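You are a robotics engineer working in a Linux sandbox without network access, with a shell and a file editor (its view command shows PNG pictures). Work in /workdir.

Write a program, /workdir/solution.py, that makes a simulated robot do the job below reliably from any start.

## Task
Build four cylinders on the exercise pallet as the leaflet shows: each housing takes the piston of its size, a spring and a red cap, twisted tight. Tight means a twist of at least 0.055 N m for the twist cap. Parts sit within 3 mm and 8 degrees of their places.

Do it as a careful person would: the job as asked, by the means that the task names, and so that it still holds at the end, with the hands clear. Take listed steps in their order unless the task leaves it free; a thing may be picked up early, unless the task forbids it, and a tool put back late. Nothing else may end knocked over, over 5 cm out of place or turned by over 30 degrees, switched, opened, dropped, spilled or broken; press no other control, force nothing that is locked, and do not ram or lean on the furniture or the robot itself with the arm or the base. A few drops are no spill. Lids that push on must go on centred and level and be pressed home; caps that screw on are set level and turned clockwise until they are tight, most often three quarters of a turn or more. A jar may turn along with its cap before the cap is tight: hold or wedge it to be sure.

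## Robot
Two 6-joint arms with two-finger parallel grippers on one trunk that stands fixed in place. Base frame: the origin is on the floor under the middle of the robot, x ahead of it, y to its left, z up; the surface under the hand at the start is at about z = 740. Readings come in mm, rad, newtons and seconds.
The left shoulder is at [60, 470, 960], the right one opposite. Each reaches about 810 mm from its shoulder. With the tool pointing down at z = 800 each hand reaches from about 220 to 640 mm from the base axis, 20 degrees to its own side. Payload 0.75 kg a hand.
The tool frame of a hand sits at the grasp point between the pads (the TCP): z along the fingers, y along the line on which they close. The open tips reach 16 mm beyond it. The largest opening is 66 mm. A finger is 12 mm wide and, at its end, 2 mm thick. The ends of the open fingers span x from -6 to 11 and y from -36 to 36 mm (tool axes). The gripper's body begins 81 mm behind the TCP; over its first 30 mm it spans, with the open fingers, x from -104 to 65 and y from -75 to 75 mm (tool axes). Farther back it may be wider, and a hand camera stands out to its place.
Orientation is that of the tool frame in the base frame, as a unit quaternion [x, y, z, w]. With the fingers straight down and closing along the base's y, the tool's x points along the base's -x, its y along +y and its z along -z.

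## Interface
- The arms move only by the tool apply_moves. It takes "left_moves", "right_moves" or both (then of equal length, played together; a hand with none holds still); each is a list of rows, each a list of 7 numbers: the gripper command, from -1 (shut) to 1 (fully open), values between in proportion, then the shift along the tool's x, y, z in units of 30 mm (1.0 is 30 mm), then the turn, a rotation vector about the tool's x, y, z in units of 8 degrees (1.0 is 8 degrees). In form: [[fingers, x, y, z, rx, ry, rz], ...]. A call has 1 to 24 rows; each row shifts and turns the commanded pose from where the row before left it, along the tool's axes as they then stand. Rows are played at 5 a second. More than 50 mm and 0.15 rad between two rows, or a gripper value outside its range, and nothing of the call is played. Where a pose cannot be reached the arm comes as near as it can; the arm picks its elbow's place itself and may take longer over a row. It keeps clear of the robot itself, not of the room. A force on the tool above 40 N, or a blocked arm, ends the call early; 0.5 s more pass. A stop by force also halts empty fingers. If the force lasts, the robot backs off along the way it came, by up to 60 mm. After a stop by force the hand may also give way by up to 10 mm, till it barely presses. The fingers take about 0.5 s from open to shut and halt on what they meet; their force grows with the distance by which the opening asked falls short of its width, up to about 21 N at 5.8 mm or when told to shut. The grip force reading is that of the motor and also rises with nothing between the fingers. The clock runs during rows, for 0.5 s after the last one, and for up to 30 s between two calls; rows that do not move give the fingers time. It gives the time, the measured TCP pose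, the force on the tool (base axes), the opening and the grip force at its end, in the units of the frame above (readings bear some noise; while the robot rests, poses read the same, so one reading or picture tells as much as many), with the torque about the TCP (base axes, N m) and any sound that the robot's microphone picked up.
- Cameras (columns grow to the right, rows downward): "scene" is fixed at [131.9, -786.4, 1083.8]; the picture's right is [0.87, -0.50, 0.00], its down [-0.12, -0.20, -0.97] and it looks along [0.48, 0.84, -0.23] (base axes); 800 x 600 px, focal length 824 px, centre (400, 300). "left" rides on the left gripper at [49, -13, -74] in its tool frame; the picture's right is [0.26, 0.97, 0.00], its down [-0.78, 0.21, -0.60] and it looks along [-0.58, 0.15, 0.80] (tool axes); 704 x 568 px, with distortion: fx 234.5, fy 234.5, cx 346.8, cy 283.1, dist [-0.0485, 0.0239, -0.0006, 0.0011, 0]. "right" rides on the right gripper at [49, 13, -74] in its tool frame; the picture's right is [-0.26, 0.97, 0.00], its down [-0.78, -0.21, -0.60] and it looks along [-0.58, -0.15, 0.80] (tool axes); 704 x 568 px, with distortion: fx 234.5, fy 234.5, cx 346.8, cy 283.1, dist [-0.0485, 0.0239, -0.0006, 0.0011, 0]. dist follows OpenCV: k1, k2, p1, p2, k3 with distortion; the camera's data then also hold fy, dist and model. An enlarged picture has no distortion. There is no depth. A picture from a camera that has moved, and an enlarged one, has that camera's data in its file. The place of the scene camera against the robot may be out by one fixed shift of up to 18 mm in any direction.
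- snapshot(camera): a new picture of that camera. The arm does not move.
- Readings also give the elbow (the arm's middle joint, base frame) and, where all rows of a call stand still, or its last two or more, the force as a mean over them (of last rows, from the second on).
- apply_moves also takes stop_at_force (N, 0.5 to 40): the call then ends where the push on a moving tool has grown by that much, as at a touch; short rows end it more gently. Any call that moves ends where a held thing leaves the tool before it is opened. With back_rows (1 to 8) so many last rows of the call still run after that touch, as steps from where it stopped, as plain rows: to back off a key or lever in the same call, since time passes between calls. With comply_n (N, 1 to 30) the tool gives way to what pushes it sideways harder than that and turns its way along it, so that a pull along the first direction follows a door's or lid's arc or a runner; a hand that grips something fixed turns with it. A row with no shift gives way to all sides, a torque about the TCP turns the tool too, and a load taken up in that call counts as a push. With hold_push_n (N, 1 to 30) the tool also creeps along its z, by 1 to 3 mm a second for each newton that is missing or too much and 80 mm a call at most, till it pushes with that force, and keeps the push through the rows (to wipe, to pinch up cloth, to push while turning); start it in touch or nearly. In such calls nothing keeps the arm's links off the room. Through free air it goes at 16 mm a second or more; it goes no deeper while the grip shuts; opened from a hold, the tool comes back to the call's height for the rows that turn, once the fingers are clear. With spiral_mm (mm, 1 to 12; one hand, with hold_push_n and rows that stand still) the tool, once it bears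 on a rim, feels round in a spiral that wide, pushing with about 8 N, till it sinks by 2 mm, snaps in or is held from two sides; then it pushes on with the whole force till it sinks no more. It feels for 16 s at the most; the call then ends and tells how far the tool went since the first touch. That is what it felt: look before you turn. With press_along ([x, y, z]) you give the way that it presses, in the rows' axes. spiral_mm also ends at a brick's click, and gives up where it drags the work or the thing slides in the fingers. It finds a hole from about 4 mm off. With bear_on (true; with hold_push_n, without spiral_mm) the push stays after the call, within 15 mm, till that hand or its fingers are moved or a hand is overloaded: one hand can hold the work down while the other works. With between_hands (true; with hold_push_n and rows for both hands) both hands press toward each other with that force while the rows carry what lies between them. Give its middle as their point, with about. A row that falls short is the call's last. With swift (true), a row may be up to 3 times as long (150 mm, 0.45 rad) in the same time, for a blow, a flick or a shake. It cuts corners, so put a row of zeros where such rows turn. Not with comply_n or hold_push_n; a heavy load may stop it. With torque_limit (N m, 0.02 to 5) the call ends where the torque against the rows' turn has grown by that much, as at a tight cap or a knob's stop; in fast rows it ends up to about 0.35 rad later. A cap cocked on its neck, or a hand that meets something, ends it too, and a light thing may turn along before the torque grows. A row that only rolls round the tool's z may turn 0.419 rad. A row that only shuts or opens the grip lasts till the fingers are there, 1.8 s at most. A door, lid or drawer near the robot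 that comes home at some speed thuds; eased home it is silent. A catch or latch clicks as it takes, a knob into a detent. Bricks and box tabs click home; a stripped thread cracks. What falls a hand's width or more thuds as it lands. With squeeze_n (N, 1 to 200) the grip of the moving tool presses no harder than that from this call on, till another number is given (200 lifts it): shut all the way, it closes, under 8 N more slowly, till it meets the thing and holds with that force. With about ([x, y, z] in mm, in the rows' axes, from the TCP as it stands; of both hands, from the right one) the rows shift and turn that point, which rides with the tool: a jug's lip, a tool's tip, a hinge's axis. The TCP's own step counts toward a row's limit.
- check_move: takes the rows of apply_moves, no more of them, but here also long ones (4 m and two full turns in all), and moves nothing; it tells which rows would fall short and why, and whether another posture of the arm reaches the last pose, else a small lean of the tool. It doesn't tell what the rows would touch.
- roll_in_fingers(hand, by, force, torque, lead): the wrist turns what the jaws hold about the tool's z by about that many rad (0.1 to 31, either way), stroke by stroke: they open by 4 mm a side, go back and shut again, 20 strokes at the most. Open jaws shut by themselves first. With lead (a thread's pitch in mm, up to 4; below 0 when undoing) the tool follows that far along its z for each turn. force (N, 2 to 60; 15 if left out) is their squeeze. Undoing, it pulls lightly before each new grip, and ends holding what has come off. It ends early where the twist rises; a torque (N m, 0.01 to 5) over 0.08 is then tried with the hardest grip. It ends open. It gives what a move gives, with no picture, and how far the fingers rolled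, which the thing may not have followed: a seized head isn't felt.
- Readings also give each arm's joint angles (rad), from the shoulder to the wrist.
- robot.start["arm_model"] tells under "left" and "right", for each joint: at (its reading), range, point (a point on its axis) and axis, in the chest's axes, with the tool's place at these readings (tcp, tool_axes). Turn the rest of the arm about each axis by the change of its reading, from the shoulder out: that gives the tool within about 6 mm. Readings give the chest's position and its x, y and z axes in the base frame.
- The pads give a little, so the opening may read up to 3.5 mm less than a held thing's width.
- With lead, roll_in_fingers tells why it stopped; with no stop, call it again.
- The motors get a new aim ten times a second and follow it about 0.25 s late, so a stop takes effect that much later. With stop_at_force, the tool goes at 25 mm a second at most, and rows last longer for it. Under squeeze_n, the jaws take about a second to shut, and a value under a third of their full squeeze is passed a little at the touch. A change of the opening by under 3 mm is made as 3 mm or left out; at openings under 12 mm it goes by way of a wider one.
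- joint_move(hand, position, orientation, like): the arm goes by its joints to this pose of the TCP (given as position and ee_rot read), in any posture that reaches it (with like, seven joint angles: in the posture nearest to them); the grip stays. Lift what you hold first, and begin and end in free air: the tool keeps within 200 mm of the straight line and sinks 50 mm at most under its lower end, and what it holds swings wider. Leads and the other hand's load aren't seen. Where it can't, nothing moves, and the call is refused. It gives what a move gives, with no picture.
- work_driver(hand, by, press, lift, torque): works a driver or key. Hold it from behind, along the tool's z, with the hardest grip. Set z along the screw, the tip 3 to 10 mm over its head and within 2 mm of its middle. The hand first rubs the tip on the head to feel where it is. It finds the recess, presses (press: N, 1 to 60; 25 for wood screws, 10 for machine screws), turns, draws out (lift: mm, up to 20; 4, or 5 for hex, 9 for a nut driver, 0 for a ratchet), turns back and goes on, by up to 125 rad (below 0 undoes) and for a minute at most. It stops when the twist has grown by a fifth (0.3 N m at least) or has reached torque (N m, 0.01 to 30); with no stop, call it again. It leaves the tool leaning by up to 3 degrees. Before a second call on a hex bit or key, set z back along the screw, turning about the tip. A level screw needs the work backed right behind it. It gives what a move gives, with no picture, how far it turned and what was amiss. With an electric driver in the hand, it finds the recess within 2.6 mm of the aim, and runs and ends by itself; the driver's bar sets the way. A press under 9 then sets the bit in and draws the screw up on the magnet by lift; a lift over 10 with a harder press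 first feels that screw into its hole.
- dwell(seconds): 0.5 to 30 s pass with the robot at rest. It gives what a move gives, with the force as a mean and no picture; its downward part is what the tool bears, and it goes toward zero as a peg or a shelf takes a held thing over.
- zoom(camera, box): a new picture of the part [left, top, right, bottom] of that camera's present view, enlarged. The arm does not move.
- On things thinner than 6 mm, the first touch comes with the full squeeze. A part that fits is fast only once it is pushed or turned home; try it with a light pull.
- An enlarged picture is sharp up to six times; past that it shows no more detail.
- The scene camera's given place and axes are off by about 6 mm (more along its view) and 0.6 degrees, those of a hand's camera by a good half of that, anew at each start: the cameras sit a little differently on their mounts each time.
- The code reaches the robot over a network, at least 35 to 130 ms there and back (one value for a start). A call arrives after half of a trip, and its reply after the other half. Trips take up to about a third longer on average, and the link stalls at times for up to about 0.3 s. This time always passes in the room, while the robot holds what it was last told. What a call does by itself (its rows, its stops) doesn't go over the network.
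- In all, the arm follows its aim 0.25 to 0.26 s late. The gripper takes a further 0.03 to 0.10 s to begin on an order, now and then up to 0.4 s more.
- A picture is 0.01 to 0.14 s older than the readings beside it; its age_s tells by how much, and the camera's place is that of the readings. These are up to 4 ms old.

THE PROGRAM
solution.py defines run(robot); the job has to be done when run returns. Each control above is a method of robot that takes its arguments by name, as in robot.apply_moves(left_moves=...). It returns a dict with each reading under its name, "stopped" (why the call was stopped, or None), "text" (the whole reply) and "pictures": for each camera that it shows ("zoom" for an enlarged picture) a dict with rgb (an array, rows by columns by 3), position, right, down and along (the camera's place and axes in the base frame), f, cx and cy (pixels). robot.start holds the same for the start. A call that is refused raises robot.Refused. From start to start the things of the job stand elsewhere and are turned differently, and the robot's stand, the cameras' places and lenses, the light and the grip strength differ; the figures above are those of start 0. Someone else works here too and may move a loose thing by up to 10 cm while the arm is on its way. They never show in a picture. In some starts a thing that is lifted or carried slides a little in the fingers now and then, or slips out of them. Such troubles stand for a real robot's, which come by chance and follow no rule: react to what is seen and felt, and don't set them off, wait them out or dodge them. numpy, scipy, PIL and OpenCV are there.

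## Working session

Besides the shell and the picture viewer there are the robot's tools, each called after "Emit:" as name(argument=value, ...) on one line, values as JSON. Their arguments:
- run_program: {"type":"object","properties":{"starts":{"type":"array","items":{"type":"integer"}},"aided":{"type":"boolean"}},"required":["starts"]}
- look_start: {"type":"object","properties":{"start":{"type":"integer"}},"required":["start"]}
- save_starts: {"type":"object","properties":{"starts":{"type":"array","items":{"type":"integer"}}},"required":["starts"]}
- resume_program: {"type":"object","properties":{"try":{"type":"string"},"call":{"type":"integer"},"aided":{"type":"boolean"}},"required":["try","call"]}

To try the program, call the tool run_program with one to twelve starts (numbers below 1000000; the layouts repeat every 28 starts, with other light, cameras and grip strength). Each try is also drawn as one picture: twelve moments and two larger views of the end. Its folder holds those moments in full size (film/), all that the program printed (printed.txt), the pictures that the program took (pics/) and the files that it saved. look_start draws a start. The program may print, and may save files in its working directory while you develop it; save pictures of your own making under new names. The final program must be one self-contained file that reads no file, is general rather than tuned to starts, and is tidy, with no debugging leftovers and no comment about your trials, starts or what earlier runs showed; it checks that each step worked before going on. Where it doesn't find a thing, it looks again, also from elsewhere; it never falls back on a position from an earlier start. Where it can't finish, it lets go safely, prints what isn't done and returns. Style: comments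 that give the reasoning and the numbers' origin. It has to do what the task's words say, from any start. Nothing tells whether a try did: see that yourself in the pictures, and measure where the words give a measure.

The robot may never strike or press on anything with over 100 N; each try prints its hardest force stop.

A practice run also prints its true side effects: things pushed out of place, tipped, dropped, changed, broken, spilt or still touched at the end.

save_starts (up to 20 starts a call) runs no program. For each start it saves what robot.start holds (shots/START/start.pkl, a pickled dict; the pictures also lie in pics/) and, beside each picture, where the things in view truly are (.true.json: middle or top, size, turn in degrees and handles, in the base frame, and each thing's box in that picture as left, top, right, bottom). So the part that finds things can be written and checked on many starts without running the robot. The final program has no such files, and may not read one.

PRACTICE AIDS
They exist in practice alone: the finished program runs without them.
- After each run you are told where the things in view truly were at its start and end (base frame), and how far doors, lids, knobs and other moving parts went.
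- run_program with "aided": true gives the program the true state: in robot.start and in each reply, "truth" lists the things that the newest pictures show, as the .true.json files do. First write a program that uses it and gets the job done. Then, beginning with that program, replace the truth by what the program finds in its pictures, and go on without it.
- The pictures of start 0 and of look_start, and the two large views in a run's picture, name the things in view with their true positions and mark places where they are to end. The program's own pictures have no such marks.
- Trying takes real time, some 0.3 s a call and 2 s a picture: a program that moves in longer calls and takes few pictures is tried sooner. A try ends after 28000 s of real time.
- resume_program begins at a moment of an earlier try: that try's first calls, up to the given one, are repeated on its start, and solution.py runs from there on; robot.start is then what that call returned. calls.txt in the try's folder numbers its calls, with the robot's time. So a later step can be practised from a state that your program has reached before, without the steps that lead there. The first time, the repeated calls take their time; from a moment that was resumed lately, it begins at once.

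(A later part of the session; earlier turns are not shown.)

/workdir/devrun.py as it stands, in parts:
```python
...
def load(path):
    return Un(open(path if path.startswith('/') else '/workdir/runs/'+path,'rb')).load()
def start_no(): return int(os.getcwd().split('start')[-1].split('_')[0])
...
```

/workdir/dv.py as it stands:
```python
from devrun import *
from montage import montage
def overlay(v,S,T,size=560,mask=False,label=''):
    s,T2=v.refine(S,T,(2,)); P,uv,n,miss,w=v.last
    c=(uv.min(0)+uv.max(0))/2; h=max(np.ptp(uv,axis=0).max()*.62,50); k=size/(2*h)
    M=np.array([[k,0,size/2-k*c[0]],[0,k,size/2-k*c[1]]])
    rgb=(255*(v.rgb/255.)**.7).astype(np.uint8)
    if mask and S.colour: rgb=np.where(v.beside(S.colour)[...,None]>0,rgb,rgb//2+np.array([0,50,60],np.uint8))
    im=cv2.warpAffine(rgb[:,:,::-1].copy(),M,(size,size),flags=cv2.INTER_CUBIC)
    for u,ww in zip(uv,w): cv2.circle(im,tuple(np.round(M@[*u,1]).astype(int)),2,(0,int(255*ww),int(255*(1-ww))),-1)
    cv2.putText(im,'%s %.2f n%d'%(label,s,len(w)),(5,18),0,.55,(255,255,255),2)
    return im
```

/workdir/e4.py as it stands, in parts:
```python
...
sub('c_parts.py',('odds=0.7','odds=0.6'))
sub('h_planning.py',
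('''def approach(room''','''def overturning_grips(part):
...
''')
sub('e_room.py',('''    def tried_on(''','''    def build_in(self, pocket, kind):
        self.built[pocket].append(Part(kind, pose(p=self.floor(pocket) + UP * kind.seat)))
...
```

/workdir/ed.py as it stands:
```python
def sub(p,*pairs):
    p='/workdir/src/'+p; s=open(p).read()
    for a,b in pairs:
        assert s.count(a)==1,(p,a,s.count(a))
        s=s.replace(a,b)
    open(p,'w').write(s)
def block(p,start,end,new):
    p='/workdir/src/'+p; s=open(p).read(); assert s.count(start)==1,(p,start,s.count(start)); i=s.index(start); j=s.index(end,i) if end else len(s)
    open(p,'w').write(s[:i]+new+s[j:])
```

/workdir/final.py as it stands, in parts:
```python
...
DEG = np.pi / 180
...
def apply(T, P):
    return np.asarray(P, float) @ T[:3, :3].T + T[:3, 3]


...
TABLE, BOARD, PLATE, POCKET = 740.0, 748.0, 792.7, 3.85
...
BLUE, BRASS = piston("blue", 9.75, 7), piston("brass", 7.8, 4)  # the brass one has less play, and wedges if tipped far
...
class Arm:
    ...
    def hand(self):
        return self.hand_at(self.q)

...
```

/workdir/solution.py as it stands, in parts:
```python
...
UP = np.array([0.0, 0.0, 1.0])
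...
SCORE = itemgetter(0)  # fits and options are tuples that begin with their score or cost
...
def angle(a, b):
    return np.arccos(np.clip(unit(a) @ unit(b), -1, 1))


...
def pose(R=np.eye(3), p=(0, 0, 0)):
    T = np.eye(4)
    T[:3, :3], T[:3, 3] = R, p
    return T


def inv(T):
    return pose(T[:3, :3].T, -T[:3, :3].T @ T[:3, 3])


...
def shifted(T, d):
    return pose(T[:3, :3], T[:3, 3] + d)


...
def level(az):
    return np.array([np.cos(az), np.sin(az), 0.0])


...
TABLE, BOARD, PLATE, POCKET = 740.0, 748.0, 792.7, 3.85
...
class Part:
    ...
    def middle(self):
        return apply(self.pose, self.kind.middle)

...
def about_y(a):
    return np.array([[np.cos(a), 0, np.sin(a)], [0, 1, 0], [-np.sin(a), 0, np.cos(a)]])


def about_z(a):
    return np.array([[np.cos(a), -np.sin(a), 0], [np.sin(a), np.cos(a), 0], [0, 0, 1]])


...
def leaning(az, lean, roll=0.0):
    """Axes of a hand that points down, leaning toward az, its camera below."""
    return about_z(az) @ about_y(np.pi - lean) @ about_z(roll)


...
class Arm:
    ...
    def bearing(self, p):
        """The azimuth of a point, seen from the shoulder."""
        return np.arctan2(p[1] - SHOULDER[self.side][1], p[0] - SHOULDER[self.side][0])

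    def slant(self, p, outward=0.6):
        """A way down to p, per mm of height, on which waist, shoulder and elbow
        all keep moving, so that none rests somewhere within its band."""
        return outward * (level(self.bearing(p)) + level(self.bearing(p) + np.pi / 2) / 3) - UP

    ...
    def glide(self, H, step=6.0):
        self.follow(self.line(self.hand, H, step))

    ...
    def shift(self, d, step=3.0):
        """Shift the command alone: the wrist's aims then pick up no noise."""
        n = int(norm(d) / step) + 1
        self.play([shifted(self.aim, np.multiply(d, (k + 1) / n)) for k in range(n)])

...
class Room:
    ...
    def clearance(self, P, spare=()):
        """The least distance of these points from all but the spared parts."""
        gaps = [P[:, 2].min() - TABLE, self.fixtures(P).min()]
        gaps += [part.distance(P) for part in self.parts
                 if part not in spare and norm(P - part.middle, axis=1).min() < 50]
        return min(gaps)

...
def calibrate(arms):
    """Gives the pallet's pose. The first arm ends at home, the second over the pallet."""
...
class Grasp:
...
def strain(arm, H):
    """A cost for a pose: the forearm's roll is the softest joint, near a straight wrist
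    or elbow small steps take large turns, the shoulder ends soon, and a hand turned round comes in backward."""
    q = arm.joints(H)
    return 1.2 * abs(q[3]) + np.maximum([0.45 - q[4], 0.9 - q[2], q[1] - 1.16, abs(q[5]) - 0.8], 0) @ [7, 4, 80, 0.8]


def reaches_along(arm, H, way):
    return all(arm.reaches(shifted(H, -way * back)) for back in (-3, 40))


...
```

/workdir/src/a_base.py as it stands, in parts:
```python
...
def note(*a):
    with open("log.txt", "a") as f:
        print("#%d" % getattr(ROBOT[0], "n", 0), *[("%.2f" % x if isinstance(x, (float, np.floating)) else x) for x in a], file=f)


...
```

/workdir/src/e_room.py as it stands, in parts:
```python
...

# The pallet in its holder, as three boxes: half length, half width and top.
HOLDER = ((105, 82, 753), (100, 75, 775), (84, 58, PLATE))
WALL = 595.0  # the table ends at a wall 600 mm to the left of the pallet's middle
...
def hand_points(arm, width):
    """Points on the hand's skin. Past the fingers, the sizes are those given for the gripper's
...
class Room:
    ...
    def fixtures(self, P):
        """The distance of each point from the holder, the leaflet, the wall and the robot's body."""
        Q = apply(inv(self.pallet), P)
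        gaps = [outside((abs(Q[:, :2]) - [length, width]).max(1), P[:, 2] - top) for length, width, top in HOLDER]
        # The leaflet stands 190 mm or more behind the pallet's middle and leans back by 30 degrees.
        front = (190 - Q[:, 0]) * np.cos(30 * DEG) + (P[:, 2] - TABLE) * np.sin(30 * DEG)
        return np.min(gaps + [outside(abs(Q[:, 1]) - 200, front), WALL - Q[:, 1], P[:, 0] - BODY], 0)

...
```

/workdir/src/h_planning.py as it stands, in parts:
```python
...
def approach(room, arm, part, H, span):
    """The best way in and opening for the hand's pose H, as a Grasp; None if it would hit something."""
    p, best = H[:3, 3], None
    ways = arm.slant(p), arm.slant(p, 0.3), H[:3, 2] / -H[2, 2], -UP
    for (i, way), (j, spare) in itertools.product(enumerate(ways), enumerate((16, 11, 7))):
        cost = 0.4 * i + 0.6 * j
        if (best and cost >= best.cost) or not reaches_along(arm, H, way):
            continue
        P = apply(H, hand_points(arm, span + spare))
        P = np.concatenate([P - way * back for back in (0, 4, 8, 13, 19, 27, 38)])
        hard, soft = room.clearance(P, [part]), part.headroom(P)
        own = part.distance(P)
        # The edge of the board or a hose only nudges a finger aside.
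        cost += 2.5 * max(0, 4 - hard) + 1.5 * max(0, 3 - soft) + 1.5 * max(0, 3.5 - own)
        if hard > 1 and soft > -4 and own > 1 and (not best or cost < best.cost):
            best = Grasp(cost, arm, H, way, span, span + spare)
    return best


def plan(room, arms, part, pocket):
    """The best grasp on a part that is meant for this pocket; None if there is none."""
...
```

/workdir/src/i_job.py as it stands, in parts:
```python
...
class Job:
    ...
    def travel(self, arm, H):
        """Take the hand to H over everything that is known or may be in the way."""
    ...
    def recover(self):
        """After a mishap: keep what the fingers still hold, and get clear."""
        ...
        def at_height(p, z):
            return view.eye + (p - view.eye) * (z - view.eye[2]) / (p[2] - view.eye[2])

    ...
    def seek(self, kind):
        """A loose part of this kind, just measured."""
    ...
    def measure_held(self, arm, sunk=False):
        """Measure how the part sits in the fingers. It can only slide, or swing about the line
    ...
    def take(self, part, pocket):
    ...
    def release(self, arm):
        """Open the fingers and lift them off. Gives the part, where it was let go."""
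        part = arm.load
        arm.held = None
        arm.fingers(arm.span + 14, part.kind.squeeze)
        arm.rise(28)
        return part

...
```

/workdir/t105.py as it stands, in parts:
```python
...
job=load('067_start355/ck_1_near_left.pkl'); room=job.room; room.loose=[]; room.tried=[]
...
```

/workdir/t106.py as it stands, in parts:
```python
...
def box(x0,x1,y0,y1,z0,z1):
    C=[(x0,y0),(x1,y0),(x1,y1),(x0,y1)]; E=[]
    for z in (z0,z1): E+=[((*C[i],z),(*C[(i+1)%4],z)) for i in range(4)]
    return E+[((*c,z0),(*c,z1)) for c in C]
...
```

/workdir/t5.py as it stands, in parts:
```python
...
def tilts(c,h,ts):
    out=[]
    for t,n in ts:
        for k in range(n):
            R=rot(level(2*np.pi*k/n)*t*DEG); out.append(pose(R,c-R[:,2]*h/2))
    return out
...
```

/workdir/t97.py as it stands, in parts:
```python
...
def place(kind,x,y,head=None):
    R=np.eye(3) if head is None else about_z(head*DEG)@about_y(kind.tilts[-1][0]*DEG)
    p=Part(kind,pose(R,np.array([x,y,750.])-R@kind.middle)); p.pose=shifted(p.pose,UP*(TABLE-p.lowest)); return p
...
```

View /workdir/v/m.png

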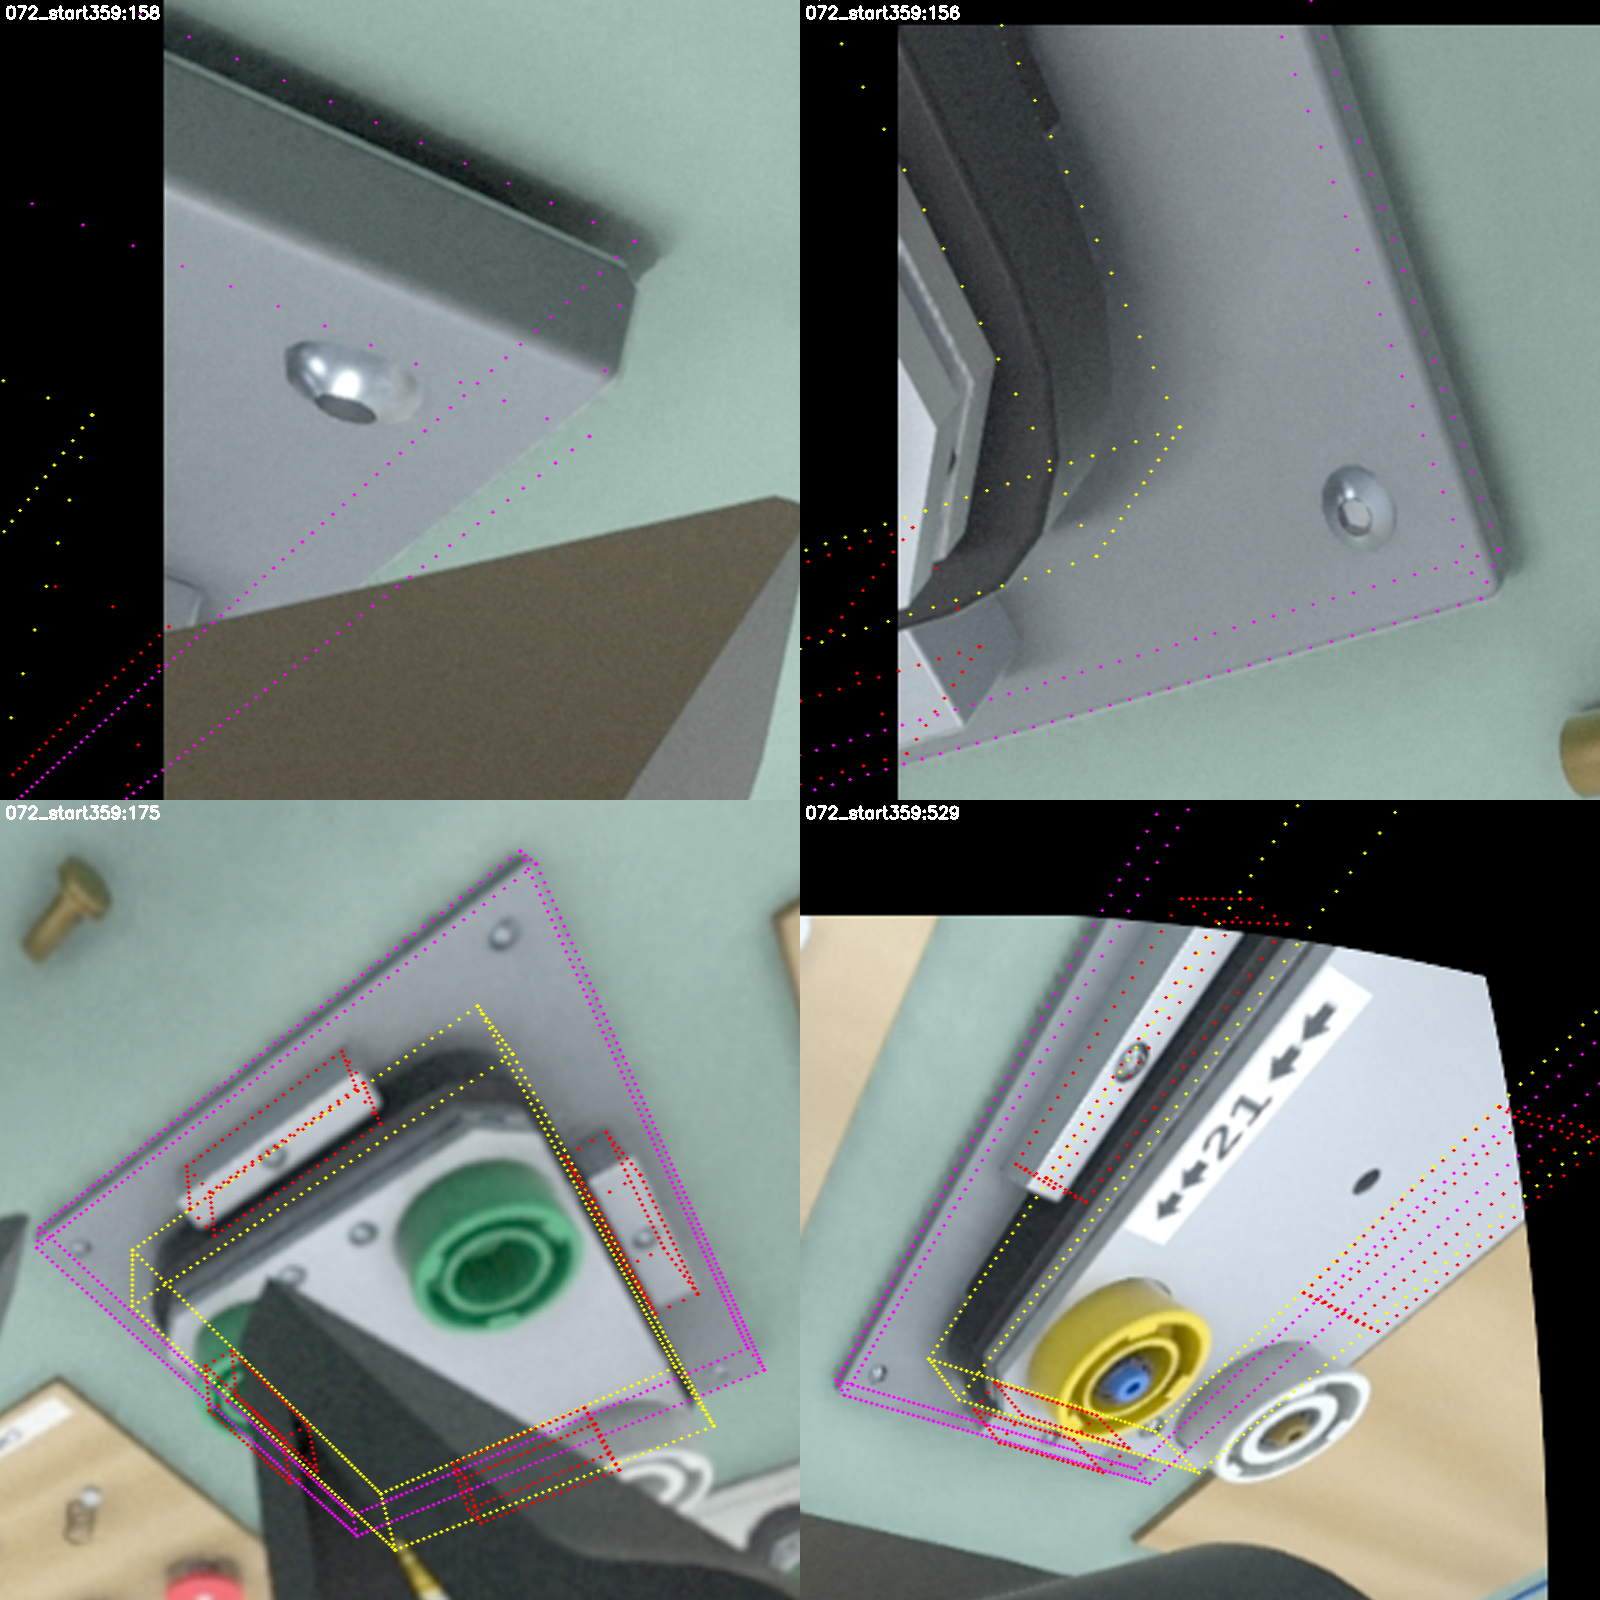

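```bash
cd /workdir; cat > /tmp/M.py <<'E'
M=[((255,0,255),box(-110,110,-85,85,740,746)),((0,255,255),box(-86,86,-60,60,746,782)),((0,0,255),box(-30,30,61,76,746,772)+box(-30,30,-76,-61,746,772)+box(87,102,-30,30,746,772)+box(-102,-87,-30,30,746,772))]
E
python3 t106.py 072_start359:158 072_start359:156 067_start355:221 072_start359:529; python3 -c "
import cv2; im=cv2.imread('v/m.png'); cv2.imwrite('v/m.png',cv2.resize(im,(1200,1200),interpolation=cv2.INTER_AREA))"
```

```text
(no output)
```

View /workdir/v/m.png

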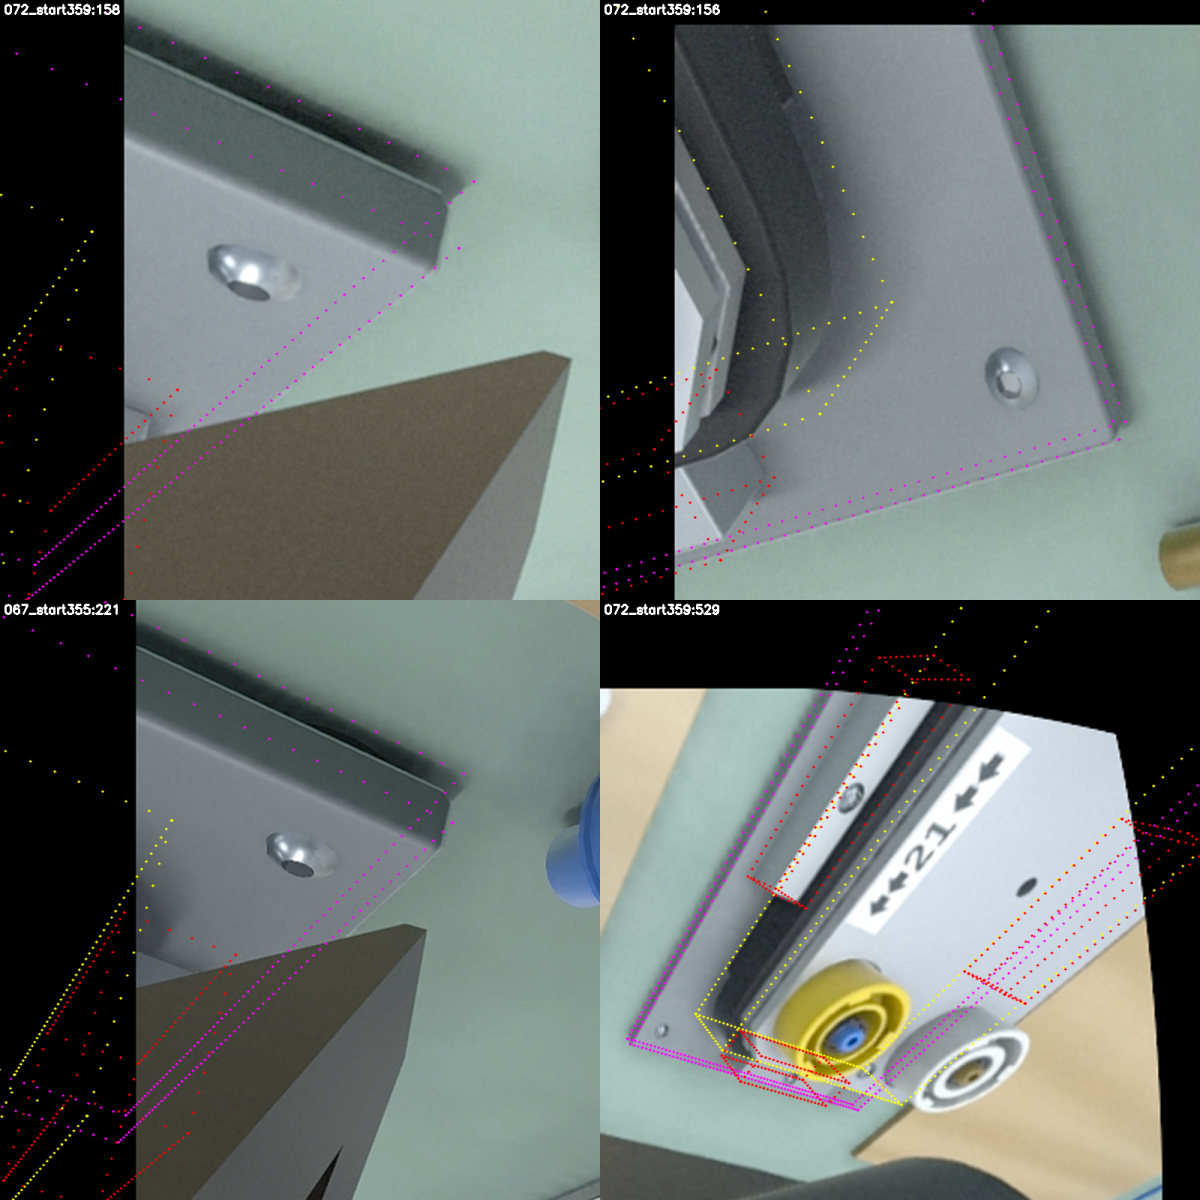

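```bash
cd /workdir; grep -n "HOLDER" src/*.py; python3 - <<'E'
from ed import sub
sub('e_room.py',('''# The pallet in its holder, as three boxes: half length, half width and top.
HOLDER = ((105, 82, 753), (100, 75, 775), (84, 58, PLATE))''','''# The holder's base, its two pairs of stops and the pallet, as boxes: half length, half width and top.
HOLDER = ((109.5, 84, 748.5), (102, 31, 773), (31, 76, 773), (86, 60, PLATE))'''))
sub('h_planning.py',('''    p, best = H[:3, 3], None
''','''    p, best = H[:3, 3], None
    if min(room.fixtures(apply(H, hand_points(arm, span + spare))).min() for spare in (0, 5)) < 0.5:
        return None  # a finger would catch on the holder as it closes
'''))
E
cat > t107.py <<'E'
from t105 import *
for kind,x,y,h in ((BLUE,644,106,160),(BRASS,638,116,130),(BLUE,646,135,-90),(BLUE,641,126,185),(BRASS,649,129,-90)):
    p=place(kind,x,y,h); t=time.time(); g=plan(room,job.arms,p,'near left')
    print(kind.name,x,y,h,'fix %.1f'%room.fixtures(apply(p.pose,kind.skin)).min(),g and 'cost %.1f span %s open %s lean %.0f az %.0f roll %.2f'%(g.cost,g.span,g.opening,np.arccos(-g.hand[2,2])/DEG,np.arctan2(g.hand[1,2],g.hand[0,2])/DEG,g.hand[2,0]),'%.1fs'%(time.time()-t))
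E
python3 t107.py
```

```text
src/e_room.py:5:HOLDER = ((105, 82, 753), (100, 75, 775), (84, 58, PLATE))
src/e_room.py:52:        gaps = [outside((abs(Q[:, :2]) - [length, width]).max(1), P[:, 2] - top) for length, width, top in HOLDER]
src/i_job.py:105:                steps = [at_height(p, top + 8) for _, _, top in HOLDER[:0:-1]]
src/i_job.py:147:        if kind in self.last_seen and not any(part.lowest > HOLDER[1][2] for part in known()):
[521.2  37.5 792.7] 0.5437517771125082
blue piston 644 106 160 fix 1.1 cost 35.5 span 19.5 open 26.5 lean 38 az -44 roll -0.62 1.7s
brass piston 638 116 130 fix -0.1 None 0.9s
blue piston 646 135 -90 fix 11.8 cost 31.7 span 19.5 open 35.5 lean 38 az -69 roll -0.62 1.6s
blue piston 641 126 185 fix -0.8 cost 34.6 span 19.5 open 35.5 lean 30 az -25 roll -0.50 1.3s
brass piston 649 129 -90 fix 14.1 cost 36.4 span 15.6 open 31.6 lean 42 az -69 roll -0.67 3.3s
```

```bash
cd /workdir; python3 - <<'E'
from ed import sub
sub('i_job.py',("steps = [at_height(p, top + 8) for _, _, top in HOLDER[:0:-1]]","steps = [at_height(p, top + 8) for _, _, top in HOLDER[:1:-1]]"))
E
cat > e75.py <<'E'
from devrun import *
import i_job, h_planning
realplan=i_job.plan
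def lay(job,rng):
    arm=job.arm; kind=arm.held.kind; X=arm.held.pose; room=job.room
    stage=apply(room.pallet,[-175,40,TABLE-PLATE]); b=job.arms[0].bearing(stage); opts=[]
    for tilt in (kind.tilts[-1][0],90,80,70,60,50):
        for spin in range(-180,180,6):
            for dh in (0,-15,15,-30,30,-60,60,-90,90,180):
                R=about_z(b+dh*DEG)@about_y(tilt*DEG)@about_z(spin*DEG); p=Part(kind,pose(R,stage)); T=shifted(p.pose,UP*(TABLE-p.lowest)); H=T@inv(X)
                if H[2,2]<-0.65 and abs(H[2,1])<0.3 and reaches_along(arm,H,-UP): opts.append((abs(dh)/10+abs(tilt-kind.tilts[-1][0])/10+strain(arm,H)+5*abs(H[2,1]),H))
    for c,H in sorted(opts,key=SCORE):
        if room.clearance(apply(H,hand_points(arm,arm.span+14)))>1: break
    job.travel(arm,shifted(H,25*UP)); arm.glide(shifted(arm.hand,UP*(TABLE+7-arm.load.lowest)),4); lag=arm.lag
    while arm.load.lowest>TABLE+1 and arm.lag<lag+2: arm.shift(-UP*np.clip(arm.load.lowest-TABLE,1,2.5))
    room.loose.append(job.release(arm))
def work(job):
    room=job.room; room.pallet=calibrate(job.arms[::-1]); LIMIT[0]=10**6
    s=start_no(); rng=np.random.default_rng(s); kind=(BLUE,BRASS)[s%2]; t0=time.time()
    while time.time()-t0<SECS:
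        try:
            room.tried=[]; part=job.seek(kind); par=None; i_job.plan=realplan; kind.squeeze=200
            if part.lies and part.middle[0]<430 and abs(part.middle[1])<200:
                par=params(rng); best=None; heading=np.arctan2(part.pose[1,2],part.pose[0,2]); lean=par['lean']*DEG
                for arm in job.arms:
                  for sg in (1,-1):
                    az=heading+sg*par['askew']*DEG
                    p=apply(part.pose,UP*2.2)+(4*np.sin(lean)+par['out'])*level(az)+sg*par['off']*level(heading+np.pi/2)*-1
                    p[2]=max(part.lowest+2.2+5.05*np.sin(lean),p[2]-3); H=pose(leaning(az,lean),p); span=2*kind.hull[0][0]
                    if reaches_along(arm,H,arm.slant(p)) and room.clearance(apply(H,hand_points(arm,40)),[part])>1:
                        c=strain(arm,H)
                        if c<2.5 and (not best or c<best.cost): best=Grasp(c,arm,H,arm.slant(p),span,span+16+2*abs(par['off']))
                if best:
                    i_job.plan=lambda *a:best; kind.squeeze=par['sq']; sg=np.sign(np.sin(np.arctan2(best.hand[1,2],best.hand[0,2])-heading))
                else: par=None
            try:
                job.take(part,'near left'); ok=1
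            except Mishap as m:
                ok=0 if 'did not close' in str(m) else -1
                if par: note('TRIAL',kind.name.split()[0],json.dumps(par),ok,'%.1f'%job.arm.width,str(m)[:30])
                raise
            if par:
                w=job.arm.width; X=job.arm.held.pose; job.measure_held(job.arm)
                note('TRIAL',kind.name.split()[0],json.dumps(par),1 if w>12 else 0,'%.1f'%w,'turn %.0f'%(angle(X[:3,2],job.arm.held.pose[:3,2])/DEG))
            lay(job,rng)
        except (Mishap,job.arm.robot.Refused) as m:
            note('MISHAP',m); job.recover()
            if job.arm.held: lay(job,rng)
SECS=480
def params(rng):
    return dict(askew=int(rng.choice([22,30,38])),sq=int(rng.choice([200,6])),off=int(rng.choice([0,6])),out=float(rng.choice([0,2.5])),lean=40)
E
printf "import sys; sys.path.insert(0,'/workdir')\nimport devrun,e75\ndef run(robot): devrun.main(robot,work=e75.work)\n" > solution.py; python3 -c "import e75"
```

```text
(no output)
```

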